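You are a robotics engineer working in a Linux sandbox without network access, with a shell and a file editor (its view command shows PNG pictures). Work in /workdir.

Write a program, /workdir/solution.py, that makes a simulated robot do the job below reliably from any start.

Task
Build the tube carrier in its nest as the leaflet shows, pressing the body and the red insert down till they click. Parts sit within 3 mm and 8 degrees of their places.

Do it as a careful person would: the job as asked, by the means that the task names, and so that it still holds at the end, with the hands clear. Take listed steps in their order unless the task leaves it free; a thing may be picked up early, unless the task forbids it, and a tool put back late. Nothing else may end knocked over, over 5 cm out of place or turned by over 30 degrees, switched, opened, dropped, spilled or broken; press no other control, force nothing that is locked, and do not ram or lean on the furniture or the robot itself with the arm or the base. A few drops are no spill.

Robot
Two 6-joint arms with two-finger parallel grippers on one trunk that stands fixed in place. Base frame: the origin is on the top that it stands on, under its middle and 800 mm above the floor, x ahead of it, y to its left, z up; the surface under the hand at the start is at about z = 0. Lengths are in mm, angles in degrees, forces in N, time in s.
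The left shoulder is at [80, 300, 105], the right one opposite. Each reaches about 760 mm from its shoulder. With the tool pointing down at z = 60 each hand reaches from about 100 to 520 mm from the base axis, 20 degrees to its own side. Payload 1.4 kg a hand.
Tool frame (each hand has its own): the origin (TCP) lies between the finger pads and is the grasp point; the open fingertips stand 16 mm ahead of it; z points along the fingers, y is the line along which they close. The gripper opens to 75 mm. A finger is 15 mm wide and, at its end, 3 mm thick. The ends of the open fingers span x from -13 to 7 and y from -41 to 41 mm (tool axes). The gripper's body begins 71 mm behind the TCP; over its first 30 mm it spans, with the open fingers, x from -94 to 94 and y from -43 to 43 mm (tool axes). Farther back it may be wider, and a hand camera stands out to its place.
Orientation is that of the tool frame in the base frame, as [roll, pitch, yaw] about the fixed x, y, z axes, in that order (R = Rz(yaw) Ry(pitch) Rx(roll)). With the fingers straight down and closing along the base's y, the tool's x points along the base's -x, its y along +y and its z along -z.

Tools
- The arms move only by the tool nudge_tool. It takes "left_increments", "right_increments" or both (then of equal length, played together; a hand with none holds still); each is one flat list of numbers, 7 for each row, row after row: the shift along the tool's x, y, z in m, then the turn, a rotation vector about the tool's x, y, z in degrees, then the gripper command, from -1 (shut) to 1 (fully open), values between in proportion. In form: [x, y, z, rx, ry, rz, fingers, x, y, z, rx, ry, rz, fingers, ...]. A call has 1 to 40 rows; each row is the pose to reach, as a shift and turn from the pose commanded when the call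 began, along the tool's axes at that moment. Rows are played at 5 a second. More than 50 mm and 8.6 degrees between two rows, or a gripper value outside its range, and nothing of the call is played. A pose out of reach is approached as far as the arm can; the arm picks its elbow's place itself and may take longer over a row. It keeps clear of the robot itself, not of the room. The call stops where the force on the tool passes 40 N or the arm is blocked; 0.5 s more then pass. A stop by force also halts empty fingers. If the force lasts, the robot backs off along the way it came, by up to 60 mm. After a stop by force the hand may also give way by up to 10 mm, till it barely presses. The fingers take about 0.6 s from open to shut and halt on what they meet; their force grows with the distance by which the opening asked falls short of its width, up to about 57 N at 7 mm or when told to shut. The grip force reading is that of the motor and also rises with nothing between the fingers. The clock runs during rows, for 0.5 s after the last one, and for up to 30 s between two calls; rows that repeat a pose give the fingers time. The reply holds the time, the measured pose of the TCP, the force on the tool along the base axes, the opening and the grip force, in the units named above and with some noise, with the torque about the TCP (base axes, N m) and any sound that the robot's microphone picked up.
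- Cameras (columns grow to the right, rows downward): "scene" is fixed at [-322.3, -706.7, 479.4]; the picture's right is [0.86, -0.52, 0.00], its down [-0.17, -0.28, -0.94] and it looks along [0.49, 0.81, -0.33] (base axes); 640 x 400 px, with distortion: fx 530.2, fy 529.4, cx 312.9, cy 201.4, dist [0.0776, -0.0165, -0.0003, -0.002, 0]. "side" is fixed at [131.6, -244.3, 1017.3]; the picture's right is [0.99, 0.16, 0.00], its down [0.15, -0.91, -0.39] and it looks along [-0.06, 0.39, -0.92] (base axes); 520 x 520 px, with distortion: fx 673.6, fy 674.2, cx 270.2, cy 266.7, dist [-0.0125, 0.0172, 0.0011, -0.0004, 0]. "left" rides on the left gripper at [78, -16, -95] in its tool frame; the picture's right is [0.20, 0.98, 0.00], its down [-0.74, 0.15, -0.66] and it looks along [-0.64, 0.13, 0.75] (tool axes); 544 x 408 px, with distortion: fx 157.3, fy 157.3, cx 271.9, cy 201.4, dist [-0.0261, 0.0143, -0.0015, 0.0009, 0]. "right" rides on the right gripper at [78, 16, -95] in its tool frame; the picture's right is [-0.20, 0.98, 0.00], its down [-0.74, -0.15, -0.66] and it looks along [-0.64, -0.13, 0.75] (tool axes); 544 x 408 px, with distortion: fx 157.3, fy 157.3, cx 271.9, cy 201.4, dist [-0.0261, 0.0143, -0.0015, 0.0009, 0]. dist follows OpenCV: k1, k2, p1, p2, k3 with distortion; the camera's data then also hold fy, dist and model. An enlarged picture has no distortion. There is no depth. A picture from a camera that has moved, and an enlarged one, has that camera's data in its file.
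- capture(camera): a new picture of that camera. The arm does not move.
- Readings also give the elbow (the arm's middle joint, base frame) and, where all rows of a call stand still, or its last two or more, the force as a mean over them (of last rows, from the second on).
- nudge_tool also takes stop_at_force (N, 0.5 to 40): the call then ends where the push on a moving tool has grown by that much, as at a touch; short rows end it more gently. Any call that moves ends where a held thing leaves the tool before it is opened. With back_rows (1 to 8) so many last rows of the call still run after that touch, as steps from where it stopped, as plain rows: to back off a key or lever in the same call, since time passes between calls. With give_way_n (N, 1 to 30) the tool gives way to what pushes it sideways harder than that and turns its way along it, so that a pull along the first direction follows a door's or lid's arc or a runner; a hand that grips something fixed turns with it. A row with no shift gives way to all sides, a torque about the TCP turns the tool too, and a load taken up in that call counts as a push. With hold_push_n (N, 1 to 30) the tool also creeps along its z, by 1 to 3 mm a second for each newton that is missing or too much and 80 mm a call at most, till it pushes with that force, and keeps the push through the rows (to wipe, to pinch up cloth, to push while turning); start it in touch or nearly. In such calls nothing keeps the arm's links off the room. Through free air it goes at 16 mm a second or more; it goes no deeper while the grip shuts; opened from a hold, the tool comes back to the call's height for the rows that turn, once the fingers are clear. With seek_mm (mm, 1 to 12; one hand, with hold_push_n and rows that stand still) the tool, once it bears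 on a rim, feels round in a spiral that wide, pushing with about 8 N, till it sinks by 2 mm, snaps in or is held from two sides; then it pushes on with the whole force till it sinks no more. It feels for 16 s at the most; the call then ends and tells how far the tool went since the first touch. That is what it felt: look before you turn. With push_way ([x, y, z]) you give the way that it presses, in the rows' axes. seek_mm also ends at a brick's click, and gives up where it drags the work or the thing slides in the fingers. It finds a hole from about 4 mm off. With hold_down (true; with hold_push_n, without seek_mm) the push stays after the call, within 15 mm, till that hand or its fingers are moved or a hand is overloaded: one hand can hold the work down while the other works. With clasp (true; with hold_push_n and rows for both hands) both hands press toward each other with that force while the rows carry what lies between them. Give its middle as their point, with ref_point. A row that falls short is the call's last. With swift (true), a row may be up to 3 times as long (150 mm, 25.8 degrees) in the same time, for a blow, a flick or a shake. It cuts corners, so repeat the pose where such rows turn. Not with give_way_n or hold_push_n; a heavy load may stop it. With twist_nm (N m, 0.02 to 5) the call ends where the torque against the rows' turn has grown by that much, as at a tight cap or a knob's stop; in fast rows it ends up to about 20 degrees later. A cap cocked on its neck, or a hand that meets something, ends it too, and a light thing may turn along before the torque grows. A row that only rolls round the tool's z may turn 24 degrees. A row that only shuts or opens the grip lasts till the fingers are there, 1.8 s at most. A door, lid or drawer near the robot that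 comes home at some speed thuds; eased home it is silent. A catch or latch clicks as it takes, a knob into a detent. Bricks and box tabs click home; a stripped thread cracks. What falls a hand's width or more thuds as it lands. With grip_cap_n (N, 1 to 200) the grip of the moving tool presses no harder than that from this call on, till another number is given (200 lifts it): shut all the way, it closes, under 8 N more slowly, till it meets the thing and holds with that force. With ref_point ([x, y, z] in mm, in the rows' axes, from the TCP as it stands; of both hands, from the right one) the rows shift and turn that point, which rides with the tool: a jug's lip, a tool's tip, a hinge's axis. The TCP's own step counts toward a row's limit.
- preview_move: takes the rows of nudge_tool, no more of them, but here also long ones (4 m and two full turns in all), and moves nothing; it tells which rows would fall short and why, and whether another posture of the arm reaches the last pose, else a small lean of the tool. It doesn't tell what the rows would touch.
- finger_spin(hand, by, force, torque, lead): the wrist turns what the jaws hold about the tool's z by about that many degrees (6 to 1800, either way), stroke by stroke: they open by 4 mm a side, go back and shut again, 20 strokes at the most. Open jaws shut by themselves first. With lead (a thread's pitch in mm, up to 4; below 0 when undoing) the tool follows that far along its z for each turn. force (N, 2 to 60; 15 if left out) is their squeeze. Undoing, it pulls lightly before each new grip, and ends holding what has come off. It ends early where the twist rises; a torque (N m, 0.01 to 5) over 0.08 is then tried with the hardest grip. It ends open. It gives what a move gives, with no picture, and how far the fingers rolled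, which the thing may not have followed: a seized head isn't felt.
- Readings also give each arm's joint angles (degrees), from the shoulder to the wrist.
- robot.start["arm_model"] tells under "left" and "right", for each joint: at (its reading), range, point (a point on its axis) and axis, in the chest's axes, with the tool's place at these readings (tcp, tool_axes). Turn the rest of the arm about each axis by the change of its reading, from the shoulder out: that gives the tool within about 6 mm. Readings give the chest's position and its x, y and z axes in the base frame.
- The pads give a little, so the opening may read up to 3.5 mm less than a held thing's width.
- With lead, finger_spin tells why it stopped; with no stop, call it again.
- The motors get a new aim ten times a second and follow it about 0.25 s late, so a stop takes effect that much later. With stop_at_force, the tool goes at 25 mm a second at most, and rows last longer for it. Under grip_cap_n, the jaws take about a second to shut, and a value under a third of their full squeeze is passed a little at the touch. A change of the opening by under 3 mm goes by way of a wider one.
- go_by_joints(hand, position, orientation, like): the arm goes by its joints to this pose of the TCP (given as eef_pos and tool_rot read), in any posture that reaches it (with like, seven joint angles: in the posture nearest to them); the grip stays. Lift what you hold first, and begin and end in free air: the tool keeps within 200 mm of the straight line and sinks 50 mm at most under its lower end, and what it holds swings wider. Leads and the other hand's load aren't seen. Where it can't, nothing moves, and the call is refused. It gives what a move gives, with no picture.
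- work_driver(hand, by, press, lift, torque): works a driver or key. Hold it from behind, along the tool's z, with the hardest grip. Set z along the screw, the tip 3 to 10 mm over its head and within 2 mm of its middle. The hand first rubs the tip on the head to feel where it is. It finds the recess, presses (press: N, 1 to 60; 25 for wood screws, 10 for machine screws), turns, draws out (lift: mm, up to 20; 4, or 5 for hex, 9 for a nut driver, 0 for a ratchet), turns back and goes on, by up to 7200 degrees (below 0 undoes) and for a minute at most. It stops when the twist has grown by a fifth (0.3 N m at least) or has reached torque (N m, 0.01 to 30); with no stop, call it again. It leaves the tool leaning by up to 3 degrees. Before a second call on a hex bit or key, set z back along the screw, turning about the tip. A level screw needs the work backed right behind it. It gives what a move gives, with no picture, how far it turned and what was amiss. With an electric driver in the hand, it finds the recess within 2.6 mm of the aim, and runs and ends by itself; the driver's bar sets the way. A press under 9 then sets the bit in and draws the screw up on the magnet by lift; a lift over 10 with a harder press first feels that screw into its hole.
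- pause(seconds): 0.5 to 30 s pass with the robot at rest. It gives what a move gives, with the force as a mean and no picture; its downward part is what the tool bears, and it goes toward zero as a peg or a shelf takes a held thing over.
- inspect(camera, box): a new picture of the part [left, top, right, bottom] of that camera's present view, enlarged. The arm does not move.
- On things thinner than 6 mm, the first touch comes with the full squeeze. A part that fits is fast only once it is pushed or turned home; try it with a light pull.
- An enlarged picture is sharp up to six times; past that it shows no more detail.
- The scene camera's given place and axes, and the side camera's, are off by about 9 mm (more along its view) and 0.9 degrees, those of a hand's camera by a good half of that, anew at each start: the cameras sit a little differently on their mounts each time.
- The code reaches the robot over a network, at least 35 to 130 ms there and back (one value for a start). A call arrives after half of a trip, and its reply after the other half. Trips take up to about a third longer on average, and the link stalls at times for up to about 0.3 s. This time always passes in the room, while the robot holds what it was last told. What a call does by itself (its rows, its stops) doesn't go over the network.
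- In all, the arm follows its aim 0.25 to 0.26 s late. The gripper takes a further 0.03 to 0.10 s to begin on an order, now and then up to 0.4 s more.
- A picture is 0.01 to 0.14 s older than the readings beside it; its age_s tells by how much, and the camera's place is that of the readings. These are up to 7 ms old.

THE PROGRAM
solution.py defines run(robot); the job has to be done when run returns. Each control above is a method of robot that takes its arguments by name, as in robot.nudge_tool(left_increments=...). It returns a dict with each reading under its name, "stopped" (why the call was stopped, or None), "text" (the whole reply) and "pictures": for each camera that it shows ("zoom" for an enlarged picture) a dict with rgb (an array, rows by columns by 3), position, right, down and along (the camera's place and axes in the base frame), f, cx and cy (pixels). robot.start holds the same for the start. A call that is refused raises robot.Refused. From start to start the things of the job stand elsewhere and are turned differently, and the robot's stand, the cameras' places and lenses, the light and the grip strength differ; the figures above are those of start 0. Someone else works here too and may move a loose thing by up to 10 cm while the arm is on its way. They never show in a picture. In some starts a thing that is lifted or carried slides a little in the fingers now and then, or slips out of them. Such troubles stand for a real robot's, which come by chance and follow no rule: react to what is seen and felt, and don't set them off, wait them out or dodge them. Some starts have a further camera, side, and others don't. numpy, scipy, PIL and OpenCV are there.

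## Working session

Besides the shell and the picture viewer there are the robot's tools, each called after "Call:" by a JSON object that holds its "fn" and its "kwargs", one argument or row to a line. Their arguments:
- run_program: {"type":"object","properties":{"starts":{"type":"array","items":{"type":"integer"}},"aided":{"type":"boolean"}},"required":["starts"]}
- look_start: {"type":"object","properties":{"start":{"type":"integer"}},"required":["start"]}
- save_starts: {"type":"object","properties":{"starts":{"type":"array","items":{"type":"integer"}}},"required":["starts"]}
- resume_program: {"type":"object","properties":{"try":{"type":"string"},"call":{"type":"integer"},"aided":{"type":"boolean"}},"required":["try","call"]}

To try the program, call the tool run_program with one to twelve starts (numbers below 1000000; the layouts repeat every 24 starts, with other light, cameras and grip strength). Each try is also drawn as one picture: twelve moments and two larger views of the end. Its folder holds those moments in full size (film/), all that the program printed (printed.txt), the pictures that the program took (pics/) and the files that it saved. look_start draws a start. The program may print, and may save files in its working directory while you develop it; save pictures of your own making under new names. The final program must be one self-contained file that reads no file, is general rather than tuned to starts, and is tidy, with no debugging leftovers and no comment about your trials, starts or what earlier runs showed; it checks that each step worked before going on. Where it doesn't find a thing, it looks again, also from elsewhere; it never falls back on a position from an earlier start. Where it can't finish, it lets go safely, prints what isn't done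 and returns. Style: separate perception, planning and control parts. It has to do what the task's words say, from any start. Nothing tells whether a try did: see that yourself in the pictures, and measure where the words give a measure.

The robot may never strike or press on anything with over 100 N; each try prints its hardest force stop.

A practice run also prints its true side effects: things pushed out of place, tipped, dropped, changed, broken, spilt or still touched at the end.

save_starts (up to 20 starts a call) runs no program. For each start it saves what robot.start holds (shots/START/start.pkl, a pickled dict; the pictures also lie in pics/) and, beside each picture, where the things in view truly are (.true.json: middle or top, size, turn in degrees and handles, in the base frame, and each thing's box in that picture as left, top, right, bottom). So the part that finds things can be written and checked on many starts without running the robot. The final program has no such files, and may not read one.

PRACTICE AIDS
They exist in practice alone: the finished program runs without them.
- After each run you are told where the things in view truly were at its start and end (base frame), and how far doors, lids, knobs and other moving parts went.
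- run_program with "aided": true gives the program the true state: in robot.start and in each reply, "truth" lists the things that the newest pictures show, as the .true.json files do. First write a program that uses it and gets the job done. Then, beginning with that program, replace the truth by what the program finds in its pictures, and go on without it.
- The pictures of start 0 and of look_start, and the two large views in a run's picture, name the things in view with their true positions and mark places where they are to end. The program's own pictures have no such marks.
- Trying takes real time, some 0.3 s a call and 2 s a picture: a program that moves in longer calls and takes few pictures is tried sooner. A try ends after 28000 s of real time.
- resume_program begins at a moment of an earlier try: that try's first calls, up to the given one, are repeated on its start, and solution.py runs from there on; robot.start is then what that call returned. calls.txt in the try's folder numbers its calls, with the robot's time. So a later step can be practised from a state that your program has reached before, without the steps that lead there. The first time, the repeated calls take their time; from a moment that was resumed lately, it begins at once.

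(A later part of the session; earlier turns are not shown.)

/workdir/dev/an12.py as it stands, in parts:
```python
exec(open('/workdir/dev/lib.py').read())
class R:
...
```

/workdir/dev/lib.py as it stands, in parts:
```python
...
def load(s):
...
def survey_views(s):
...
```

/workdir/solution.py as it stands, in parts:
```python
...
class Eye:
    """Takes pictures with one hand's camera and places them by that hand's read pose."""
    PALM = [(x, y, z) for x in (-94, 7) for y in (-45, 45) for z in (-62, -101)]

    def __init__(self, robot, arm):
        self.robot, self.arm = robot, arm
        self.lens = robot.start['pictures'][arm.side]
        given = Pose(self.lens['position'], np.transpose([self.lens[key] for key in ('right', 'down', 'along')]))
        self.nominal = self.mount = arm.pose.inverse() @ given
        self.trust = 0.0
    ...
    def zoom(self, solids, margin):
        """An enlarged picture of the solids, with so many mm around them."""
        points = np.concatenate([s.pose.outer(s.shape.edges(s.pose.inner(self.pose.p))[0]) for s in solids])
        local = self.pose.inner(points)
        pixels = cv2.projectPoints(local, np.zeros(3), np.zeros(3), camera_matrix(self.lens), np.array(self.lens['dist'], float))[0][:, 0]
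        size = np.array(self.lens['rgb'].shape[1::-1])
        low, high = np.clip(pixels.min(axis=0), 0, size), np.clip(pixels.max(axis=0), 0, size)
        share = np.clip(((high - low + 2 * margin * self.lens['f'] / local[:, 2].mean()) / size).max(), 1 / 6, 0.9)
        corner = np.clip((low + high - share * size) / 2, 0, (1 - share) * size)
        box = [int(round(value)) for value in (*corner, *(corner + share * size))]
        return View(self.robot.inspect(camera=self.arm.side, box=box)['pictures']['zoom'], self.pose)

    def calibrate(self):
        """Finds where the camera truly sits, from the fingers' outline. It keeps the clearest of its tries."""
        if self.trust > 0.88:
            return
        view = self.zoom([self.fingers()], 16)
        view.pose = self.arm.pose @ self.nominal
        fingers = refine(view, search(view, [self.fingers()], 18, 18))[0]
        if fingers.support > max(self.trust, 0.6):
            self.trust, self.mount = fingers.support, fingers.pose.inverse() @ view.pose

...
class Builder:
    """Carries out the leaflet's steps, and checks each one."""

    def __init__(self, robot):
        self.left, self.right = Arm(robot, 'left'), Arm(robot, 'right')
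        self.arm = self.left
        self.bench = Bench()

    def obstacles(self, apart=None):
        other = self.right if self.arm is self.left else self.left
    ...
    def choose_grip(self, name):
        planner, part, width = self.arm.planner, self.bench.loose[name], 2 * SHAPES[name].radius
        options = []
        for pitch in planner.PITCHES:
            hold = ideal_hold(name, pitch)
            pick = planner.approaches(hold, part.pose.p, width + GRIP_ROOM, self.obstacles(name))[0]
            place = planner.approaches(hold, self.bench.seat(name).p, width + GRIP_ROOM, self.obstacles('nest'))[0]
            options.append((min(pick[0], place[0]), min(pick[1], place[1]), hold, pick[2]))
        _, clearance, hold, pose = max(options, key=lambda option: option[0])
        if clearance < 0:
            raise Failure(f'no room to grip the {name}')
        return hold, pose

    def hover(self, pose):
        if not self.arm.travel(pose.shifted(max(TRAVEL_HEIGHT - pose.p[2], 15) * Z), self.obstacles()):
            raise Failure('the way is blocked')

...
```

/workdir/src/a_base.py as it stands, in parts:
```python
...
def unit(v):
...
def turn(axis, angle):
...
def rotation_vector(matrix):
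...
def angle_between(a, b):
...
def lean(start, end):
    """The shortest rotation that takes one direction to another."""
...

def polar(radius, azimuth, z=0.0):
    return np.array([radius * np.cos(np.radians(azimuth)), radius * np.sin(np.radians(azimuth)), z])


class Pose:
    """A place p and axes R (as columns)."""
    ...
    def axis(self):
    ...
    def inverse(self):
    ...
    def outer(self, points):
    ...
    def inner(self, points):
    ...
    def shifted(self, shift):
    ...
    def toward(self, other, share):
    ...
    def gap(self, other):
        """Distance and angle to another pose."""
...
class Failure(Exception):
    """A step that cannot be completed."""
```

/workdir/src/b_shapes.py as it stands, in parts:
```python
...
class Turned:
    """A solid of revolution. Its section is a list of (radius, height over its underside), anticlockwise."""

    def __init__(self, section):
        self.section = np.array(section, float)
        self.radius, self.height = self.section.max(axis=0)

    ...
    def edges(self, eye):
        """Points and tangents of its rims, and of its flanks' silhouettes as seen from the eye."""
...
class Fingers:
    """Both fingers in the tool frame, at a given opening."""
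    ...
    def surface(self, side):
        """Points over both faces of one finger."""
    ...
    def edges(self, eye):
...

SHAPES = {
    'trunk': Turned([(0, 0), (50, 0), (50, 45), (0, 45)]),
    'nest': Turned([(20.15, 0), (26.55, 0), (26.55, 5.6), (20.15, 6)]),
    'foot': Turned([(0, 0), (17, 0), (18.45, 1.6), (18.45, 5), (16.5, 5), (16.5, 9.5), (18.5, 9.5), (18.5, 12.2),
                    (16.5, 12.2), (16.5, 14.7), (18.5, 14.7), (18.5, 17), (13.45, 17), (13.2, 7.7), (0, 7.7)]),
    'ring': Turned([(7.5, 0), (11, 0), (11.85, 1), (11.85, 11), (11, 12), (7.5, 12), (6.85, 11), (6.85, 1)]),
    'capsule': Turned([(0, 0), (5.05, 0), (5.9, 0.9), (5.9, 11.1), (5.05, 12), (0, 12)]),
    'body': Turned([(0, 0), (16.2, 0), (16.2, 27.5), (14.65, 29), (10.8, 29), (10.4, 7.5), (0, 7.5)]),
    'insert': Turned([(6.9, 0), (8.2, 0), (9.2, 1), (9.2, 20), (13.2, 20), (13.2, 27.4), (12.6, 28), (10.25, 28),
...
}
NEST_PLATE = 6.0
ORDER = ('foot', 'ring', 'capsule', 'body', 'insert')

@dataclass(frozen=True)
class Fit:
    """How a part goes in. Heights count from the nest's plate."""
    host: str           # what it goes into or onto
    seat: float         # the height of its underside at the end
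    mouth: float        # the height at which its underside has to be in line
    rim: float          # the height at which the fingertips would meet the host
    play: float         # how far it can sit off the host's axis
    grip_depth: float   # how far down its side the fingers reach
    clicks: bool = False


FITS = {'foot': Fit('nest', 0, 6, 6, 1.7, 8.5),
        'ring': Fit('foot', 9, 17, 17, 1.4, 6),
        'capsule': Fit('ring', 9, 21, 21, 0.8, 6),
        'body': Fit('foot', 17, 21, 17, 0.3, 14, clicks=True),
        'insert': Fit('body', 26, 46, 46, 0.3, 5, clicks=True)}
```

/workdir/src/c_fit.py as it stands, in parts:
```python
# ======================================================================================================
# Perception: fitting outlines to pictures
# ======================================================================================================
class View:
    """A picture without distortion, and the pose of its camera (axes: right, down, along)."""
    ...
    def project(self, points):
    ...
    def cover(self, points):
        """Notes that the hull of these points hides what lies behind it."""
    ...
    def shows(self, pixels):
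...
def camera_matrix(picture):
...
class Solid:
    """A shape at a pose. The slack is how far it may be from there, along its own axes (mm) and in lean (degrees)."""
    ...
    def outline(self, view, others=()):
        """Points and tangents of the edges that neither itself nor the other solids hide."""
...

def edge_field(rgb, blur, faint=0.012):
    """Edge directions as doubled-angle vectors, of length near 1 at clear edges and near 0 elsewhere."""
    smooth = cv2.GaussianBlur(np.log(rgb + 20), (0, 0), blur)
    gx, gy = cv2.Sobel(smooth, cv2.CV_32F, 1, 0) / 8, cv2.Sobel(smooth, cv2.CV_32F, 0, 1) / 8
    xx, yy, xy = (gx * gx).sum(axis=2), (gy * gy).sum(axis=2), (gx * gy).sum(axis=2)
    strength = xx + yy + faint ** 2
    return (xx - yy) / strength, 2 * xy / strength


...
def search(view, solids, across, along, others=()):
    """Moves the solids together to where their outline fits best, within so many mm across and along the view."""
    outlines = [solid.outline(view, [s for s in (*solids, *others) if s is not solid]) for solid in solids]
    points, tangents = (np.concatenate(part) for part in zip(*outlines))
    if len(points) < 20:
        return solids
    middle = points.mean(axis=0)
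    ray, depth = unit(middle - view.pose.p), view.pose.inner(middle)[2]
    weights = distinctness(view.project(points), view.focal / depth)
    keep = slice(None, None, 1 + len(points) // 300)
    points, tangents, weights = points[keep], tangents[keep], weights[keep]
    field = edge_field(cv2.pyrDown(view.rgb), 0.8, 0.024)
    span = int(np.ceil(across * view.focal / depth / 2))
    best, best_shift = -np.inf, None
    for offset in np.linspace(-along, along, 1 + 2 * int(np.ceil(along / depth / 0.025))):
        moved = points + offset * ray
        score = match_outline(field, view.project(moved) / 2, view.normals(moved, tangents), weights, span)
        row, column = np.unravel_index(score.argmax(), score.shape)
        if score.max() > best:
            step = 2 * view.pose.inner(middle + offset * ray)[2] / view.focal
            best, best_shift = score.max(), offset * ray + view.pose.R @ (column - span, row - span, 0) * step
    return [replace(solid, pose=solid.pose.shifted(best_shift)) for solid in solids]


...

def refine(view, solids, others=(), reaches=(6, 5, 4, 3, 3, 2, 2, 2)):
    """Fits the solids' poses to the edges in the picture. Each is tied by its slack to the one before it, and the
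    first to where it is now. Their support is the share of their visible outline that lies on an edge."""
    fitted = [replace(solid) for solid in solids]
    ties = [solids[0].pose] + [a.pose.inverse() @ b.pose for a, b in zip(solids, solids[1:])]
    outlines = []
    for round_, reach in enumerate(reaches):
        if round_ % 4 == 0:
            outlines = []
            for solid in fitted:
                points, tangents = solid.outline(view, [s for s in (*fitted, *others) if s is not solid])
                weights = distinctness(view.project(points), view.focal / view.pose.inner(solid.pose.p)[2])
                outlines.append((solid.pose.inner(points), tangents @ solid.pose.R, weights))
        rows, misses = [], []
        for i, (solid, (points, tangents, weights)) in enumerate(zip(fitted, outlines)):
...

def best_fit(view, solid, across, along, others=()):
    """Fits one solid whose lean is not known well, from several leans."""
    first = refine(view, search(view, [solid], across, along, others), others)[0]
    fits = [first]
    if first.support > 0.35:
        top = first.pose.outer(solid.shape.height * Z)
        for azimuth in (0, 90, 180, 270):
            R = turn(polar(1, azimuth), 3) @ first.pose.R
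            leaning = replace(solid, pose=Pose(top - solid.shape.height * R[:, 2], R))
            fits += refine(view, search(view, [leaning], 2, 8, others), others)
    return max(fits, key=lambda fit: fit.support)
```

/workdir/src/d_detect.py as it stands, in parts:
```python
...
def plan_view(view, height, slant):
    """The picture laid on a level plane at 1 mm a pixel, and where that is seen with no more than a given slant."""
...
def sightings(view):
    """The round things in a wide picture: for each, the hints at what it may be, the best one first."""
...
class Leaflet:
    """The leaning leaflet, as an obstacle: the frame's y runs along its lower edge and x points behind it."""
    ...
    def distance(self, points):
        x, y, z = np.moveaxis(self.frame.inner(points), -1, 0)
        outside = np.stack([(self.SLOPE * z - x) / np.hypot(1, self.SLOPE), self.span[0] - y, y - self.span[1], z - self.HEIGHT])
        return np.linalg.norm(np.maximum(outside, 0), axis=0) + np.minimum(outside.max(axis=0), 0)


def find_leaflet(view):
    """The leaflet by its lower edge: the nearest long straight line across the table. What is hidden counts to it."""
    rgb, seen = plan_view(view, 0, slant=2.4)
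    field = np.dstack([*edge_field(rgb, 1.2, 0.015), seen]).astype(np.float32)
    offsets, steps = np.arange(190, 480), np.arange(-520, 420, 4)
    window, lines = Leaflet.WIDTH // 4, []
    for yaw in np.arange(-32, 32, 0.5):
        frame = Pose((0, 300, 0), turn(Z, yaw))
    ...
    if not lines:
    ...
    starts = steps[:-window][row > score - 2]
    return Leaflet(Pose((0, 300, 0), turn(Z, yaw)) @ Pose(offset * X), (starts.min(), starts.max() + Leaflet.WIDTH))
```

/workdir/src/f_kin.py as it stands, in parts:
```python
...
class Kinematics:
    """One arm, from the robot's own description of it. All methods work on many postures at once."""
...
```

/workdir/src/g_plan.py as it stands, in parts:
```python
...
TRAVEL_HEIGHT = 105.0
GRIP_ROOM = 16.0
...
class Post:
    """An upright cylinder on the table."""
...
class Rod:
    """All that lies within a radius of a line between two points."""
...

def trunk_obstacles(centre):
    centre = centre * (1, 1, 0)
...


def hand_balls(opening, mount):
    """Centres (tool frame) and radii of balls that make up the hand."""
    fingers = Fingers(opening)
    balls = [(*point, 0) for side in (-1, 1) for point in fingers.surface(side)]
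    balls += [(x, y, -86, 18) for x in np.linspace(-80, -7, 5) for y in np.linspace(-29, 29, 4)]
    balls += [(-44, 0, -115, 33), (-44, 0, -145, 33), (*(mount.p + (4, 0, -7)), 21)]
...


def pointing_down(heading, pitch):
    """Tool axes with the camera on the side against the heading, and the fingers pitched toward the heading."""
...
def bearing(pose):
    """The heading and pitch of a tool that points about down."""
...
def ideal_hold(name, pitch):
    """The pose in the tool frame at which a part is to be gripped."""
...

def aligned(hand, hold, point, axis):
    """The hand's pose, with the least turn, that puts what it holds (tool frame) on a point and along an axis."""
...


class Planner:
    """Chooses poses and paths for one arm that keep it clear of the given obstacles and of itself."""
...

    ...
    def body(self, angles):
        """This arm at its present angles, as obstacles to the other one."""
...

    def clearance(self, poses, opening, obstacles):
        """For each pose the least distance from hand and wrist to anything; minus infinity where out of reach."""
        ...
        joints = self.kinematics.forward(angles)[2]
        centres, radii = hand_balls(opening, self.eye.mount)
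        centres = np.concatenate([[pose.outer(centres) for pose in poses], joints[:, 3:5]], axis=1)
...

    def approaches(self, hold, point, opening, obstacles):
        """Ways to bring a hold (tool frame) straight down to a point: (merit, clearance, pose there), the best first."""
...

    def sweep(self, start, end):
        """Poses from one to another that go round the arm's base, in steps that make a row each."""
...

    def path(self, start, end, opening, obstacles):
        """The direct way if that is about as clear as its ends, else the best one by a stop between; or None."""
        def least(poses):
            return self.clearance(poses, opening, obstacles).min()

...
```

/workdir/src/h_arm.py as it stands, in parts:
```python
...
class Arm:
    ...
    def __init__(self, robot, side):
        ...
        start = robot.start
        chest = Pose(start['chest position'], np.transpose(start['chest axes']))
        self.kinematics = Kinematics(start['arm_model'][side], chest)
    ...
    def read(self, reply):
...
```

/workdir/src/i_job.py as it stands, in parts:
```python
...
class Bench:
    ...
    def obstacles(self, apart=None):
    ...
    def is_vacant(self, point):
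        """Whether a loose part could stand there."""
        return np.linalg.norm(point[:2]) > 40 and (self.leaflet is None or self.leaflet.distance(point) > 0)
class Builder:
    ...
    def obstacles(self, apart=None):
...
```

```bash
cd /workdir && cp -r src dev/src_v1 && python - <<'E'
import re
p='src/b_shapes.py'; s=open(p).read()
s=s.replace("(13.45, 17), (13.2, 7.7), (0, 7.7)]),","(13.45, 17), (12.45, 9), (0, 9)]),")
s=s.replace("[(7.5, 0), (11, 0), (11.85, 1), (11.85, 11), (11, 12), (7.5, 12), (6.85, 11), (6.85, 1)]","[(6.7, 0), (11, 0), (11.85, 0.8), (11.85, 11.1), (11, 12), (7.5, 12)]")
s=s.replace("(10.8, 29), (10.4, 7.5), (0, 7.5)]","(10.8, 29), (9.8, 8.5), (0, 8.5)]")
s=s.replace("'insert': Fit('body', 26, 46, 46, 0.3, 5, clicks=True)","'insert': Fit('body', 26, 46, 46, 0.3, 5.5, clicks=True)")
open(p,'w').write(s)

p='src/c_fit.py'; s=open(p).read()
s=s.replace('''def edge_field(rgb, blur''','''def moved(solids, motion):
    return [replace(solid, pose=motion @ solid.pose) for solid in solids]


def support(solids):
    return np.mean([solid.support for solid in solids])


def edge_field(rgb, blur''')
s=s.replace('''    return [replace(solid, pose=solid.pose.shifted(best_shift)) for solid in solids]''','''    return moved(solids, Pose(best_shift))''')
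s=s.replace('''def refine(view, solids, others=(), reaches=(6, 5, 4, 3, 3, 2, 2, 2)):
    """Fits the solids' poses to the edges in the picture. Each is tied by its slack to the one before it, and the
    first to where it is now. Their support is the share of their visible outline that lies on an edge."""
    fitted = [replace(solid) for solid in solids]
    ties = [solids[0].pose] + [a.pose.inverse() @ b.pose for a, b in zip(solids, solids[1:])]
    outlines = []
    for round_, reach in enumerate(reaches):''','''def refine(view, solids, others=(), anchor=None):
    """Fits the solids' poses to the edges in the picture. Each is tied by its slack to the one before it, and the
    first to the anchor or to where it is. Their support is the share of their visible outline that lies on an edge."""
    fitted = [replace(solid, support=0.0) for solid in solids]
    ties = [anchor or solids[0].pose] + [a.pose.inverse() @ b.pose for a, b in zip(solids, solids[1:])]
    outlines = []
    for round_, reach in enumerate((6, 5, 4, 3, 3, 2, 2, 2)):''')
i=s.index('def best_fit(')
s=s[:i]+'''def best_fit(view, solids, across, along, others=()):
    """Finds solids that belong together, fits them anew from several depths and leans, and keeps the best fit."""
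    first = refine(view, search(view, solids, across, along, others), others)
    if support(first) < 0.3:
        return first
    found = moved(solids, first[0].pose @ solids[0].pose.inverse())
    top = found[-1].pose.outer(found[-1].shape.height * Z)
    starts = [moved(found, Pose(depth * unit(top - view.pose.p))) for depth in (-3, -1.5, 1.5, 3)]
    for azimuth in (0, 90, 180, 270):
        leaning = Pose(top, turn(polar(1, azimuth), min(3, solids[0].lean_slack))) @ Pose(-top)
        starts.append(search(view, moved(found, leaning), 2, 8, others))
    return max([first] + [refine(view, start, others) for start in starts], key=support)


'''
open(p,'w').write(s)

p='src/d_detect.py'; s=open(p).read()
s=s.replace('''def find_leaflet(view):
    """The leaflet by its lower edge: the nearest long straight line across the table. What is hidden counts to it."""
    rgb, seen = plan_view(view, 0, slant=2.4)''','''def find_leaflet(view, level=0.0):
    """The leaflet by its lower edge: the nearest long straight line across the table. What is hidden counts to it."""
    rgb, seen = plan_view(view, level, slant=2.4)''')
s=s.replace('''    return Leaflet(Pose((0, 300, 0), turn(Z, yaw)) @''','''    return Leaflet(Pose((0, 300, level), turn(Z, yaw)) @''')
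open(p,'w').write(s)
E
cat > src/e_eye.py <<'E'
# ======================================================================================================
# Perception: a hand's camera, and what it has seen of the table
# ======================================================================================================

class Eye:
    """Takes pictures with one hand's camera and places them by that hand's read pose."""
    PALM = [(x, y, z) for x in (-94, 7) for y in (-45, 45) for z in (-62, -101)]

    def __init__(self, robot, arm):
        self.robot, self.arm = robot, arm
        self.lens = robot.start['pictures'][arm.side]
        given = Pose(self.lens['position'], np.transpose([self.lens[key] for key in ('right', 'down', 'along')]))
        self.nominal = self.mount = arm.pose.inverse() @ given
        self.trust = 0.0

    @property
    def pose(self):
        return self.arm.pose @ self.mount

    def fingers(self):
        return Solid(Fingers(self.arm.opening), self.arm.pose, (10, 10, 10), 0.3)

    def wide(self):
        side = self.arm.side
        view = View(self.robot.capture(camera=side)['pictures'][side], self.pose)
        fingers = Fingers(self.arm.opening)
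        for block in (fingers.surface(-1), fingers.surface(1), self.PALM):
            view.cover(self.arm.pose.outer(block))
        return view

    def zoom(self, solids, margin):
        """An enlarged picture of the solids, with so many mm around them."""
        points = np.concatenate([s.pose.outer(s.shape.edges(s.pose.inner(self.pose.p))[0]) for s in solids])
        local = self.pose.inner(points)
        pixels = cv2.projectPoints(local, np.zeros(3), np.zeros(3), camera_matrix(self.lens), np.array(self.lens['dist'], float))[0][:, 0]
        size = np.array(self.lens['rgb'].shape[1::-1])
        low, high = np.clip(pixels.min(axis=0), 0, size), np.clip(pixels.max(axis=0), 0, size)
        share = np.clip(((high - low + 2 * margin * self.lens['f'] / local[:, 2].mean()) / size).max(), 1 / 6, 0.9)
        corner = np.clip((low + high - share * size) / 2, 0, (1 - share) * size)
        box = [int(round(value)) for value in (*corner, *(corner + share * size))]
        return View(self.robot.inspect(camera=self.arm.side, box=box)['pictures']['zoom'], self.pose)

    def calibrate(self):
        """Finds where the camera truly sits, from the fingers' outline. It keeps the clearest of its tries."""
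        if self.trust > 0.88:
            return
        view = self.zoom([self.fingers()], 16)
        view.pose = self.arm.pose @ self.nominal
        fingers = refine(view, search(view, [self.fingers()], 18, 18))[0]
        if fingers.support > max(self.trust, 0.6):
            self.trust, self.mount = fingers.support, fingers.pose.inverse() @ view.pose

    def identify(self, hints):
        """The thing that an enlarged picture shows at a sighting, or None."""
        guesses = [Solid(SHAPES[hint.name], Pose(hint.base), (8, 8, 8), 4) for hint in hints]
        view = self.zoom(guesses, 12)
        likeliest = max((refine(view, search(view, [guess], 7, 22)) for guess in guesses), key=support)
        solid = best_fit(view, likeliest, 3, 8)[0]
        standing = abs(solid.pose.p[2]) < 25 and angle_between(solid.pose.axis, Z) < 12
        return solid if solid.support > 0.6 and standing else None

    def look(self, solids, doubt):
        """Fits solids that are within so many mm of where they are thought to be, and the part in the fingers."""
        view = self.zoom(solids + self.arm.load(), doubt + 4)
        if self.arm.held:
            self.arm.held = self.fit_held(view, solids)
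        return solids and best_fit(view, solids, doubt, max(doubt, 6), [self.fingers(), *self.arm.load()])

    def fit_held(self, view, others):
        """The part in the fingers (tool frame). It is taken to have slid straight out unless more is plain to see."""
        known, others = self.arm.load()[0], [self.fingers(), *others]
        slid = replace(known, slack=(0.15, 0.15, 3), lean_slack=0.7)
        best = refine(view, search(view, [slid], 4, 0, others), others, anchor=known.pose)[0]
        free = best_fit(view, [replace(known, slack=(2, 2, 3), lean_slack=3)], 8, 4, others)[0]
        if free.support > best.support + 0.06:
            best = free
        return replace(best, pose=self.arm.pose.inverse() @ best.pose)


class Bench:
    """What is known of the table: the nest with what is built in it, the loose parts and the obstacles."""
    NEAR = 125

    def __init__(self):
        self.seen = {}
        self.built = {}
        self.leaflet = None
        self.trunk = Solid(SHAPES['trunk'], Pose(), (10, 10, 4), 1)
        self.clutter = []

    def seat(self, name):
        """Where a part's underside is or belongs: on its host's axis, at its height over the nest's plate."""
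        offset = self.built.get(name, self.built.get(FITS[name].host, (0, 0)))
        return self.seen['nest'].pose @ Pose((*offset, FITS[name].seat))

    def stack(self):
        """The nest and those parts in it that can be seen."""
        hidden = ('ring', 'capsule') if 'body' in self.built else ()
        return [replace(self.seen['nest'], slack=(5, 5, 5), lean_slack=2)] + [
            Solid(SHAPES[name], self.seat(name), (FITS[name].play, FITS[name].play, 0.05), 0.05)
            for name in self.built if name not in hidden]

    def measure_stack(self, eye, doubt):
        """Fits the stack to a new picture. Gives the fitted solids by name, or None if it isn't there."""
        stack = eye.look(self.stack(), doubt)
        if support(stack) < 0.42:
            return None
        self.seen['nest'] = stack[0]
        for part in stack[1:]:
            fit = FITS[part.shape.name]
            host = np.array(self.built.get(fit.host, (0, 0)))
            offset = stack[0].pose.inner(part.pose.p)[:2] - host
            self.built[part.shape.name] = host + unit(offset) * min(np.linalg.norm(offset), fit.play)
        return {solid.shape.name: solid for solid in stack}

    def measure_part(self, eye, name, doubt):
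        """Fits a loose part to a new picture. Gives its pose, or None if it isn't there."""
        part = self.seen[name]
        part = eye.look([replace(part, slack=(5, 5, 5), lean_slack=0.15 * part.shape.radius)], doubt)[0]
        if part.support < 0.5:
            return None
        self.seen[name] = part
        return part.pose

    def is_vacant(self, point):
        """Whether a loose part could stand there."""
        in_nest = self.built and level_distance(point, self.seen['nest'].pose.p) < 35
        return level_distance(point, self.trunk.pose.p) > 40 and not in_nest and (
            self.leaflet is None or self.leaflet.distance(point) > 0)

    def recognise(self, eye, hints):
        """Has a close look at a sighting and notes what it is."""
        solid = eye.identify(hints)
        if solid and solid.shape.name not in self.built and not (self.built and solid.shape.name == 'nest'):
            self.seen[solid.shape.name] = solid
        return solid

    def look_for(self, eye, wanted, view):
        """Looks closely at all that may be one of the wanted things in a wide picture."""
        for hints in sightings(view):
            likely = [hint for hint in hints if hint.name in wanted and hint.name not in self.seen and hint.score > hints[0].score - 0.15]
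            known = any(level_distance(solid.pose.p, hints[0].base) < 15 for solid in self.seen.values())
            if likely and not known and self.is_vacant(likely[0].base):
                self.recognise(eye, hints)

    def refresh(self, eye, name):
        """Measures a loose part and all that stands near it anew, since the readings err differently from pose to pose."""
        view, place = eye.wide(), self.seen.pop(name).pose.p

        def near(point):
            return level_distance(point, place) < self.NEAR and view.shows(view.project(point))

        if self.built and near(self.seen['nest'].pose.p):
            self.measure_stack(eye, 25)
        if near(self.trunk.pose.p + 40 * unit(place - self.trunk.pose.p)):
            trunk = refine(view, search(view, [self.trunk], 30, 10, [eye.fingers()]), [eye.fingers()])[0]
            self.trunk = trunk if trunk.support > 0.5 else self.trunk
        self.clutter = []
        for hints in sightings(view):
            if near(hints[0].base) and hints[0].score > 0.6 and self.is_vacant(hints[0].base):
                if not self.recognise(eye, hints) and hints[0].score > 0.8:
                    self.clutter.append(Solid(SHAPES[hints[0].name], Pose(hints[0].base)))
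        self.look_for(eye, [name], view)
        if name in self.seen and self.leaflet and self.leaflet.distance(place) < self.NEAR:
            leaflet = find_leaflet(view, self.seen[name].pose.p[2])
            if leaflet and leaflet.agrees_with(self.leaflet, place):
                self.leaflet = Leaflet(leaflet.frame, self.leaflet.span)


E
python - <<'E'
p='/workdir/src/a_base.py'; s=open(p).read()
s=s.replace('''def polar(radius''','''def level_distance(a, b):
    return float(np.hypot(a[0] - b[0], a[1] - b[1]))


def polar(radius''')
open(p,'w').write(s)
p='/workdir/src/b_shapes.py'; s=open(p).read()
s=s.replace('''    def __init__(self, section):
        self.section = np.array(section, float)''','''    def __init__(self, name, section):
        self.name, self.section = name, np.array(section, float)''')
i=s.index('SHAPES = {'); j=s.index('NEST_PLATE =')
s=s[:i]+'''SHAPES = {shape.name: shape for shape in (
    Turned('trunk', [(0, 0), (50, 0), (50, 45), (0, 45)]),
    Turned('nest', [(20.15, 0), (26.55, 0), (26.55, 5.6), (20.15, 6)]),
    Turned('foot', [(0, 0), (17, 0), (18.45, 1.6), (18.45, 5), (16.5, 5), (16.5, 9.5), (18.5, 9.5), (18.5, 12.2),
                    (16.5, 12.2), (16.5, 14.7), (18.5, 14.7), (18.5, 17), (13.45, 17), (12.45, 9), (0, 9)]),
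    Turned('ring', [(6.7, 0), (11, 0), (11.85, 0.8), (11.85, 11.1), (11, 12), (7.5, 12)]),
    Turned('capsule', [(0, 0), (5.05, 0), (5.9, 0.9), (5.9, 11.1), (5.05, 12), (0, 12)]),
    Turned('body', [(0, 0), (16.2, 0), (16.2, 27.5), (14.65, 29), (10.8, 29), (9.8, 8.5), (0, 8.5)]),
    Turned('insert', [(6.9, 0), (8.2, 0), (9.2, 1), (9.2, 20), (13.2, 20), (13.2, 27.4), (12.6, 28), (10.25, 28), (6.9, 23)]))}
'''+s[j:]
open(p,'w').write(s)
p='/workdir/src/d_detect.py'; s=open(p).read()
s=s.replace('''        return np.linalg.norm(np.maximum(outside, 0), axis=0) + np.minimum(outside.max(axis=0), 0)
''','''        return np.linalg.norm(np.maximum(outside, 0), axis=0) + np.minimum(outside.max(axis=0), 0)

    def agrees_with(self, other, point):
        apart = self.frame.inner(point)[0] - other.frame.inner(point)[0]
        return abs(apart) < 30 and self.frame.gap(other.frame)[1] < 10
''')
open(p,'w').write(s)
E
```

```text
(no output)
```

```bash
cd /workdir && cat > dev/an19.py <<'E'
exec(open('/workdir/dev/lib.py').read())
src=open('/workdir/src/d_detect.py').read()
exec(src[src.index('def find_leaflet'):].replace("return Leaflet(","global SC; SC=score\n    return Leaflet("))
for s in range(24):
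    T,views=survey_views(s)
    t=T['leaflet']; d=polar(1,t['yaw']); d*=np.sign(d[1]); nrm=np.array([d[1],-d[0],0])
    true=Leaflet(Pose(np.r_[t['centre'][:2],0]-nrm*(t['size'][1]/2),np.array([nrm,d,Z]).T),(-210,210))
    txt='%2d'%s
    for v in views[:5]:
        l=find_leaflet(v)
        if l is None: txt+=' |   none            '; continue
        q=true.frame.p; loc=l.frame.inner(q)
        txt+=' | s%2d d%4d a%3d %4d%4d'%(SC,loc[0],l.frame.gap(true.frame)[1],l.span[0]-loc[1]+210,l.span[1]-loc[1]-210)
    print(txt,flush=True)
E
python dev/an19.py
```

```text
 0 | s52 d   8 a  0  -17   6 | s23 d  13 a  0  -21  46 | s46 d  10 a  0  -17  10 | s47 d   8 a  0  -13  22 | s26 d   5 a  0  -31  28
 1 | s43 d  17 a  0  -12  19 | s23 d  10 a  2  -37  38 | s42 d  20 a  0  -16  19 | s42 d   8 a  2   -7  60 | s19 d -20 a  3    4  60
 2 | s43 d   7 a  0  -23   4 | s24 d  10 a  1  -94  25 | s35 d   5 a  0  -23   4 | s36 d   9 a  0  -40  52 | s18 d  20 a  1  -34  17
 3 | s38 d  -2 a  0  -11  36 | s25 d  -5 a  0   -8  35 | s48 d  -3 a  0  -50 -14 | s40 d  15 a  1  -65 -21 | s28 d  45 a  3 -128  31
 4 | s47 d  11 a  0  -33   2 | s29 d   0 a  1  -37  18 | s49 d  10 a  0  -33  -5 | s34 d  16 a  0   15  87 | s15 d  12 a  0    5  57
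 5 | s42 d   4 a  0  -30  -2 | s23 d   7 a  2  -91  24 | s32 d   3 a  1  -33  -1 | s35 d   8 a  0  -43  32 | s17 d  24 a  0  -39  12
 6 | s43 d   4 a  1  -12  23 | s21 d  10 a  1  -20  55 | s49 d   5 a  1   -3  24 | s42 d   3 a  1   -4  31 | s28 d  -1 a  3 -173  10
 7 | s47 d -11 a  6  -11   8 | s20 d -31 a  6   -4  35 | s44 d -13 a  5   -9  22 | s41 d   4 a  6    0  19 | s36 d  16 a  6    1  53
 8 | s44 d  14 a  2   -4  23 | s23 d  31 a  1  -42  57 | s31 d  16 a  2  -12  27 | s37 d  -7 a  4   -9 158 | s18 d -30 a  2  -24  27
 9 | s46 d  13 a  0  -19   8 | s26 d   9 a  1  -82  13 | s38 d  14 a  0  -23  12 | s35 d   7 a  1   46 126 | s16 d  -5 a  1  -17  42
10 | s47 d  12 a  2  -17  -1 | s21 d  15 a  2  -37  58 | s42 d  13 a  1  -38  -2 | s45 d   9 a  2  -20  19 | s25 d   8 a  2  -24  27
11 | s47 d   7 a  2  -11  20 | s21 d  26 a  3  -22  49 | s37 d   9 a  3  -22  17 | s38 d  -2 a  1  -24   0 | s29 d   5 a  0  -52   0
12 | s49 d  11 a  1  -25   6 | s27 d   0 a  3  -92  23 | s38 d  14 a  2  -34   5 | s34 d  21 a  0  -11  96 | s15 d  20 a  0  -10  37
13 | s46 d  11 a  0   -2  29 | s36 d  17 a  0  -26  61 | s47 d   9 a  0    3  31 | s31 d   0 a  0  -16  39 | s12 d   0 a  2  -20  31
14 | s45 d   9 a  2  -14   9 | s21 d  25 a  3  -29  10 | s44 d  10 a  3  -34  13 | s40 d  -1 a  2  -22   5 | s26 d  -4 a  0 -186  -2
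15 | s45 d  16 a  4  -15  12 | s25 d  31 a  2  -42  45 | s32 d  19 a  4  -18  13 | s39 d  -4 a  6  -20  27 | s17 d -29 a  7  -35  20
16 | s24 d  -9 a  3  -12  31 | s37 d -10 a  0  -13  18 | s39 d   5 a  2  -44  19 | s23 d  32 a  3  -61  10 | s11 d -47 a  3 -459-351
17 | s50 d   3 a  0  -13  10 | s24 d  20 a  2  -14  65 | s38 d   3 a  1  -24  11 | s42 d  -2 a  0  -22   9 | s26 d   8 a  3  -49  18
18 | s43 d  13 a  5  -28   0 | s17 d  45 a  9  -35  12 | s40 d  11 a  6  -43 -15 | s39 d   5 a  3  -67 -39 | s36 d  37 a  1 -145 -17
19 | s47 d   9 a  0  -19   4 | s22 d  12 a  0  -32  47 | s34 d  12 a  0  -18   9 | s41 d   5 a  1  -17  18 | s22 d  -2 a  0  -30  21
20 | s54 d   4 a  0  -24   0 | s21 d   9 a  1  -19  32 | s51 d   4 a  0  -24   0 | s47 d   8 a  0  -30  -2 | s33 d  16 a  0 -136   7
21 | s44 d  16 a  5   -8  23 | s36 d   2 a  5  -24  23 | s45 d  14 a  4  -11  16 | s28 d  27 a  4  -46  49 | s10 d  49 a 14   -2  41
22 | s45 d   5 a  1  -24   0 | s26 d  -2 a  1  -84  39 | s39 d   4 a  1  -33  10 | s36 d  23 a  2  -26  85 | s16 d  44 a  2  -23  24
23 | s45 d   7 a  0  -17   2 | s21 d   6 a  1  -22  37 | s45 d   8 a  0  -21   2 | s42 d   8 a  0  -16  31 | s24 d  11 a  0  -20  35
```

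```bash
cd /workdir && python - <<'E'
p='src/d_detect.py'; s=open(p).read()
s=s.replace("return abs(apart) < 30 and self.frame.gap(other.frame)[1] < 10","return abs(apart) < 45 and self.frame.gap(other.frame)[1] < 10")
open(p,'w').write(s)
p='src/e_eye.py'; s=open(p).read()
s=s.replace("""        for hints in sightings(view):
            if near(hints[0].base)""","""        for hints in reversed(sightings(view)):
            if near(hints[0].base)""")
open(p,'w').write(s)
p='src/g_plan.py'; s=open(p).read()
i=s.index('def trunk_obstacles'); j=s.index('def hand_balls')
s=s[:i]+'''def obstacles_on(bench, apart=None):
    """The trunk, the leaflet and the things on the table, but for the one that the hand is going to."""
    trunk = bench.trunk.pose.p
    solids = [solid for name, solid in bench.seen.items() if name not in (apart, 'nest')] + bench.clutter
    if apart != 'nest' and 'nest' in bench.seen:
        solids += bench.stack()
    return [Post(trunk, 53, trunk[2] + 68), Post(trunk, 37, trunk[2] + 105), Rod(trunk + 100 * Z, trunk + (-190, 0, 550), 24),
            *(Post(solid.pose.p, solid.shape.radius, solid.pose.p[2] + solid.shape.height) for solid in solids),
            *([bench.leaflet] if bench.leaflet else [])]


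'''+s[j:]
s=s.replace('''def hand_balls(opening, mount):
    """Centres (tool frame) and radii of balls that make up the hand."""
    fingers = Fingers(opening)
    balls = [(*point, 0) for side in (-1, 1) for point in fingers.surface(side)]
''','''def hand_balls(opening, mount, held=None):
    """Centres (tool frame) and radii of balls that make up the hand and what it holds."""
    fingers = Fingers(opening)
    balls = [(*point, 0) for side in (-1, 1) for point in fingers.surface(side)]
    if held:
        balls += [(*held.pose.outer(polar(held.shape.radius, azimuth)), 0) for azimuth in range(0, 360, 45)]
''')
s=s.replace('''    def clearance(self, poses, opening, obstacles):''','''    def clearance(self, poses, opening, obstacles, held=None):''')
s=s.replace("hand_balls(opening, self.eye.mount)","hand_balls(opening, self.eye.mount, held)")
i=s.index('    def approaches('); j=s.index('    def sweep(')
s=s[:i]+'''    def approaches(self, hold, point, lift, opening, obstacles):
        """Ways to bring a hold (tool frame) straight down to a point, from at least so far above it."""
        pitch = np.degrees(np.arctan2(hold.axis[0], -hold.axis[2]))
        rolls = np.arange(-130, 131, 10)
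        poses = [aligned(Pose(R=pointing_down(self.azimuth(point) + roll, pitch)), hold, point, Z) for roll in rolls]
        hovers = [pose.shifted(max(TRAVEL_HEIGHT - pose.p[2], lift) * Z) for pose in poses]
        columns = [pose.toward(hover, share) for pose, hover in zip(poses, hovers) for share in (0, 0.2, 0.5, 1)]
        clearance = self.clearance(columns, opening, obstacles).reshape(len(poses), -1).min(axis=1)
        merit = np.minimum(clearance, 12 + 0.25 * (np.minimum(clearance, 28) - 12)) - 0.02 * np.abs(rolls) - 0.25 * abs(pitch)
        return [Approach(hold, *way) for way in zip(hovers, clearance, merit)]

'''+s[j:]
s=s.replace('''class Planner:''','''@dataclass
class Approach:
    """A way down to a part or a seat: the hold, the pose to begin from, the least clearance and how good it is."""
    hold: Pose
    hover: Pose
    clearance: float
    merit: float


class Planner:''')
s=s.replace('''    def path(self, start, end, opening, obstacles):''','''    def path(self, start, end, opening, obstacles, held):''')
s=s.replace('''            return self.clearance(poses, opening, obstacles).min()''','''            return self.clearance(poses, opening, obstacles, held).min()''')
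open(p,'w').write(s)
E
cat > src/h_arm.py <<'E'
# ======================================================================================================
# Control: one arm
# ======================================================================================================

class Arm:
    """Moves one arm. Every move is the difference from the pose that it reads to the pose that is wanted."""
    FULL_OPENING = 75.0
    GRIP_FORCE = 40
    STIFFNESS = 1.0     # N for each mm that the aim lies beyond what the hand touches

    def __init__(self, robot, side):
        self.robot, self.side = robot, side
        start = robot.start
        chest = Pose(start['chest position'], np.transpose(start['chest axes']))
        self.kinematics = Kinematics(start['arm_model'][side], chest)
        self.jaws = self.FULL_OPENING
        self.held = None
        self.heard = ''
        self.read(start)
        self.eye = Eye(robot, self)
        self.planner = Planner(self.kinematics, self.eye)

    def read(self, reply):
        def value(name):
            return np.array(reply[f'{self.side}_{name}'], float)

        self.pose = Pose(value('eef_pos'), Rotation.from_euler('xyz', value('tool_rot'), degrees=True).as_matrix())
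        self.angles = value('joint angles')[self.kinematics.joints]
        self.force, self.opening = value('wrist_force'), float(value('opening'))
        self.heard += str(reply.get('heard') or '')

    def load(self):
        """The part in the fingers, in the base frame, as a list that may be empty."""
        return moved([self.held], self.pose) if self.held else []

    def latched(self):
        """Whether a catch has snapped in and has not popped out again."""
        return self.heard.rfind('snap') > self.heard.rfind('pop')

    def play(self, poses, **options):
        """Runs through the poses, a row each. Tells whether it got through all of them."""
        origin = self.pose
        for first in range(0, len(poses), 40):
            steps = [origin.inverse() @ pose for pose in poses[first:first + 40]]
            rows = [(*step.p / 1000, *rotation_vector(step.R), 2 * self.jaws / self.FULL_OPENING - 1) for step in steps]
            reply = self.robot.nudge_tool(**{f'{self.side}_increments': np.ravel(rows).tolist()}, **options)
            self.read(reply)
            if self.held and self.opening < 2 * self.held.shape.radius - 6:
                name, self.held = self.held.shape.name, None
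                raise Failure(f'the {name} is not in the fingers')
            if reply['stopped'] or 'out of reach' in reply['text']:
                return False
            origin = origin @ steps[-1]
        return True

    def line(self, goal, step=20.0, **options):
        distance, angle = self.pose.gap(goal)
        count = 1 + int(max(distance / step, angle / 5))
        return self.play([self.pose.toward(goal, (i + 1) / count) for i in range(count)], **options)

    def shift(self, shift):
        return self.line(self.pose.shifted(shift))

    def feel(self, shift, force=6):
        """Moves slowly and stops at a touch. Tells whether the way was free."""
        return self.line(self.pose.shifted(shift), 2.0, stop_at_force=force)

    def bring(self, hold, target, turning):
        """Brings a hold (tool frame) to a target. Small errors are made up only in part and without turning, since
        the soft joints stick and then overshoot."""
        if turning and angle_between((self.pose @ hold).axis, target.axis) > 1.5:
            self.line(aligned(self.pose, hold, target.p, target.axis))
        for _ in range(3):
            miss = target.p - (self.pose @ hold).p
            if np.linalg.norm(miss) > 0.8:
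                self.shift(miss * (1 if np.hypot(*miss[:2]) > 3 else (0.65, 0.65, 1)))

    def press(self, way, limit):
        """Presses harder step by step till a catch snaps in. Tells whether it did."""
        for _ in range(20):
            if self.latched() or -self.force @ way > limit:
                break
            self.shift(4 * way)
        self.shift(3 * way)
        return self.latched()

    def ease(self):
        """Takes the strain out of the arm, so that it doesn't spring when the fingers open."""
        for _ in range(5):
            if np.linalg.norm(self.force) > 2:
                self.shift(self.force / self.STIFFNESS)

    def set_jaws(self, opening):
        self.jaws = float(np.clip(opening, 0, self.FULL_OPENING))
        self.play([self.pose] * 2, grip_cap_n=self.GRIP_FORCE)

    def let_go(self):
        self.ease()
        width, self.held = self.opening, None
        self.set_jaws(width + 12)

    def rise(self):
        if self.pose.p[2] < TRAVEL_HEIGHT - 8:
            self.shift((TRAVEL_HEIGHT - self.pose.p[2]) * Z)

    def travel(self, goal, obstacles):
        """Goes through free air to a pose at travelling height. Tells whether it got there."""
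        path = self.planner.path(self.pose, goal, max(self.jaws, self.opening), obstacles, self.held)
        return path is not None and self.play(path) and (self.pose.gap(goal)[0] < 5 or self.line(goal))


E
cat > src/i_job.py <<'E'
# ======================================================================================================
# The job
# ======================================================================================================

class Builder:
    """Carries out the leaflet's steps, and checks each one."""
    ATTEMPTS = 6
    PRESS_LIMIT = 30

    def __init__(self, robot):
        self.arm, self.idle = Arm(robot, 'left'), Arm(robot, 'right')
        self.bench = Bench()
        self.shunned = []

    def obstacles(self, apart=None):
        return obstacles_on(self.bench, apart) + self.idle.planner.body(self.idle.angles)

    def go(self, pose):
        if not self.arm.travel(pose, self.obstacles()):
            raise Failure('the way is blocked')

    # ---- finding things

    def survey(self, wanted):
        """Looks from where the hand is, then from one lookout after another, till the wanted things are found."""
        arm, bench = self.arm, self.bench
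        lookouts = arm.planner.lookouts()
        while missing := [name for name in wanted if name not in bench.seen]:
            arm.eye.calibrate()
            view = arm.eye.wide()
            bench.leaflet = bench.leaflet or find_leaflet(view)
            bench.look_for(arm.eye, missing, view)
            while not all(name in bench.seen for name in wanted):
                if not lookouts:
                    return
                lookout = lookouts.pop(0)
                arm.jaws = arm.FULL_OPENING
                if arm.planner.clearance([lookout], arm.jaws, self.obstacles())[0] > 12 and arm.travel(lookout, self.obstacles()):
                    break

    def find(self, name):
        self.survey([name])
        if name not in self.bench.seen:
            raise Failure(f'cannot find the {name}')

    # ---- choosing ways

    def best(self, ways):
        """The best of some approaches; one that is like an approach that has failed counts less."""
        def merit(way):
            return way.merit - 6 * sum(distance < 40 and angle < 25 for distance, angle in map(way.hover.gap, self.shunned))

        return max(ways, key=merit)

    def way_to_seat(self, name, hold):
        fit, opening = FITS[name], 2 * SHAPES[name].radius + GRIP_ROOM
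        lift = fit.mouth - fit.seat + 22
        return self.best(self.arm.planner.approaches(hold, self.bench.seat(name).p, lift, opening, self.obstacles('nest')))

    def way_to_part(self, name):
        """The approach with the most room, both to pick a part up and to put it in."""
        planner, opening = self.arm.planner, 2 * SHAPES[name].radius + GRIP_ROOM
        ways = []
        for pitch in planner.PITCHES:
            hold = ideal_hold(name, pitch)
            onward = self.way_to_seat(name, hold)
            ways += [replace(way, merit=min(way.merit, onward.merit) + 0.1 * way.merit)
                     for way in planner.approaches(hold, self.bench.seen[name].pose.p, 30, opening, self.obstacles(name))]
        return self.best(ways)

    # ---- steering by sight

    def line_up(self, hold, target, measure, within):
        """Steps down toward a target, looking after each step, till the hold is close over it. Gives the target."""
        for gap, doubt in ((20, 8), (7, 5), (4.5, 3), (3.5, 3), (2.5, 3), (2.5, 3), (2.5, 3)):
            self.arm.bring(hold(), target @ Pose(gap * Z), turning=gap > 5)
            target = measure(doubt)
            if gap < 5 and np.hypot(*target.inner((self.arm.pose @ hold()).p)[:2]) < within:
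                break
        return target

    # ---- picking up

    def grip(self, name, hold, part, measure):
        """Lowers the open fingers round a part, and shuts them on it. The measure gives the part's pose anew."""
        arm, top = self.arm, Pose(FITS[name].grip_depth * Z)
        part = self.line_up(lambda: hold, part @ top, lambda doubt: measure(doubt) @ top, 1.5) @ top.inverse()
        for _ in range(3):
            if not arm.feel(part.p - (arm.pose @ hold).p):
                raise Failure(f'the fingers met something at the {name}')
            arm.bring(hold, part, turning=False)
            part = measure(3)
            if np.all(np.abs(hold.inner(arm.pose.inner(part.p))) < (1.5, 2, 1)):
                break
        before = arm.pose.inverse() @ part
        arm.set_jaws(0)
        if abs(arm.opening - 2 * SHAPES[name].radius + 1) > 3:
            raise Failure(f'the fingers missed the {name}')
        arm.held = Solid(SHAPES[name], aligned_with_pads(before))

    def pick(self, name):
        arm, bench = self.arm, self.bench

        def measure(doubt):
            pose = bench.measure_part(arm.eye, name, doubt)
            if pose is None:
                del bench.seen[name]
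                raise Failure(f'the {name} has moved')
            return pose

        for _ in range(4):
            self.find(name)
            way = self.way_to_part(name)
            if way.clearance < 0:
                del bench.seen[name]
                raise Failure(f'no room to grip the {name}')
            arm.jaws = 2 * SHAPES[name].radius + GRIP_ROOM
            self.go(way.hover)
            bench.refresh(arm.eye, name)
            if name in bench.seen:
                way = self.way_to_part(name)
                distance, angle = arm.pose.gap(way.hover)
                if way.clearance > 0 and distance < 40 and angle < 40:
                    break
        else:
            raise Failure(f'cannot get over the {name}')
        self.go(way.hover)
        self.shunned.append(way.hover)
        self.grip(name, way.hold, measure(15), measure)
        self.shunned.pop()
        up = bench.seen.pop(name).pose.axis
        arm.shift(20 * up)
        arm.eye.look([], 6)
        arm.rise()

    # ---- putting in

    def measure_seat(self, name, doubt):
        if not (self.bench.measure_stack(self.arm.eye, doubt) or self.bench.measure_stack(self.arm.eye, 2 * doubt + 10)):
            raise Failure('the nest is not as expected')
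        return self.bench.seat(name)

    def put_in(self, name):
        """Brings the part in the fingers into its host, as far as it goes without force or as the fingers allow."""
        arm, fit = self.arm, FITS[name]
        mouth = Pose((fit.mouth - fit.seat) * Z)
        for _ in range(4):
            seat = self.line_up(lambda: arm.held.pose, self.bench.seat(name) @ mouth,
                                lambda doubt: self.measure_seat(name, doubt) @ mouth, 0.8) @ mouth.inverse()
            for _ in range(3):
                rest = max(fit.catch, fit.rim - fit.seat + 1 - fingertips_over(arm.held))
                free = arm.feel(seat.outer((rest - 1) * Z) - arm.load()[0].pose.p)
                seat = self.measure_seat(name, 3)
                height = seat.inner(arm.load()[0].pose.p)[2]
                if height < rest + 1.5 or not free:
                    break
            if height < rest + 2.5:
                return
            arm.ease()
            arm.shift((mouth.p[2] + 12 - height) * seat.axis)
        raise Failure(f'the {name} does not go in')

    def snap_home(self, name):
        """Presses the part in the fingers down till it clicks. Grips it anew if the fingers would be in the way."""
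        arm, bench, fit = self.arm, self.bench, FITS[name]

        def measure(doubt):
            self.measure_seat(name, doubt)
            return bench.seat(name)

        for _ in range(3):
            if fingertips_over(arm.held) > fit.rim - fit.seat + 0.5:
                arm.press(-bench.seat(name).axis, self.PRESS_LIMIT)
            hold = ideal_hold(name, bearing(arm.pose)[1])
            self.release(name)
            if arm.latched():
                return
            self.grip(name, hold, measure(6), measure)
            del bench.built[name]
        raise Failure(f'the {name} does not click')

    def release(self, name):
        arm, bench = self.arm, self.bench
        seat = bench.seat(name)
        arm.let_go()
        bench.built[name] = bench.seen['nest'].pose.inner(seat.p)[:2]
        arm.shift(30 * seat.axis)

    def check_seat(self, name):
        """Makes sure that a part that was let go sits in its place."""
        arm, bench = self.arm, self.bench
        stack = bench.measure_stack(arm.eye, 6)
        return stack

    def place(self, name):
        arm = self.arm
        way = self.way_to_seat(name, arm.held.pose)
        self.go(way.hover)
        self.shunned.append(way.hover)
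        self.measure_seat(name, 25)
        arm.heard = ''
        self.put_in(name)
        self.shunned.pop()
        if FITS[name].clicks:
            self.snap_home(name)
        else:
            self.release(name)
        self.check_seat(name)
        arm.rise()

    def build(self):
        self.survey(('nest', *ORDER))
        for name in ORDER:
            for _ in range(self.ATTEMPTS):
                try:
                    self.find('nest')
                    if not self.arm.held:
                        self.pick(name)
                    self.place(name)
                    break
                except Failure as failure:
                    trouble = failure
                    if not self.arm.held:
                        self.arm.set_jaws(max(self.arm.jaws, 2 * SHAPES[name].radius + 12))
                    self.arm.ease()
                    self.arm.rise()
            else:
                raise trouble


def run(robot):
    Builder(robot).build()
E
python - <<'E'
p='/workdir/src/b_shapes.py'; s=open(p).read()
s=s.replace("""    clicks: bool = False
""","""    catch: float = 0    # how far over its seat it rests on its catch

    @property
    def clicks(self):
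        return self.catch > 0
""")
s=s.replace("14, clicks=True)","14, catch=4)").replace("5.5, clicks=True)","5.5, catch=1.5)")
open(p,'w').write(s)
p='/workdir/src/g_plan.py'; s=open(p).read()
s=s.replace('''def aligned(hand''','''def aligned_with_pads(pose):
    """Where a part (tool frame) comes to be when the fingers shut on it."""
    return Pose(pose.p * (1, 0, 1), lean(pose.axis, pose.axis * (1, 0, 1)) @ pose.R)


def fingertips_over(held):
    """How far the fingertips are over the underside of the part that they hold."""
    return min(held.pose.inner([(x, 0, Fingers.TIP) for x in (-4.5, 7)])[:, 2])


def aligned(hand''')
open(p,'w').write(s)
E
```

```text
(no output)
```

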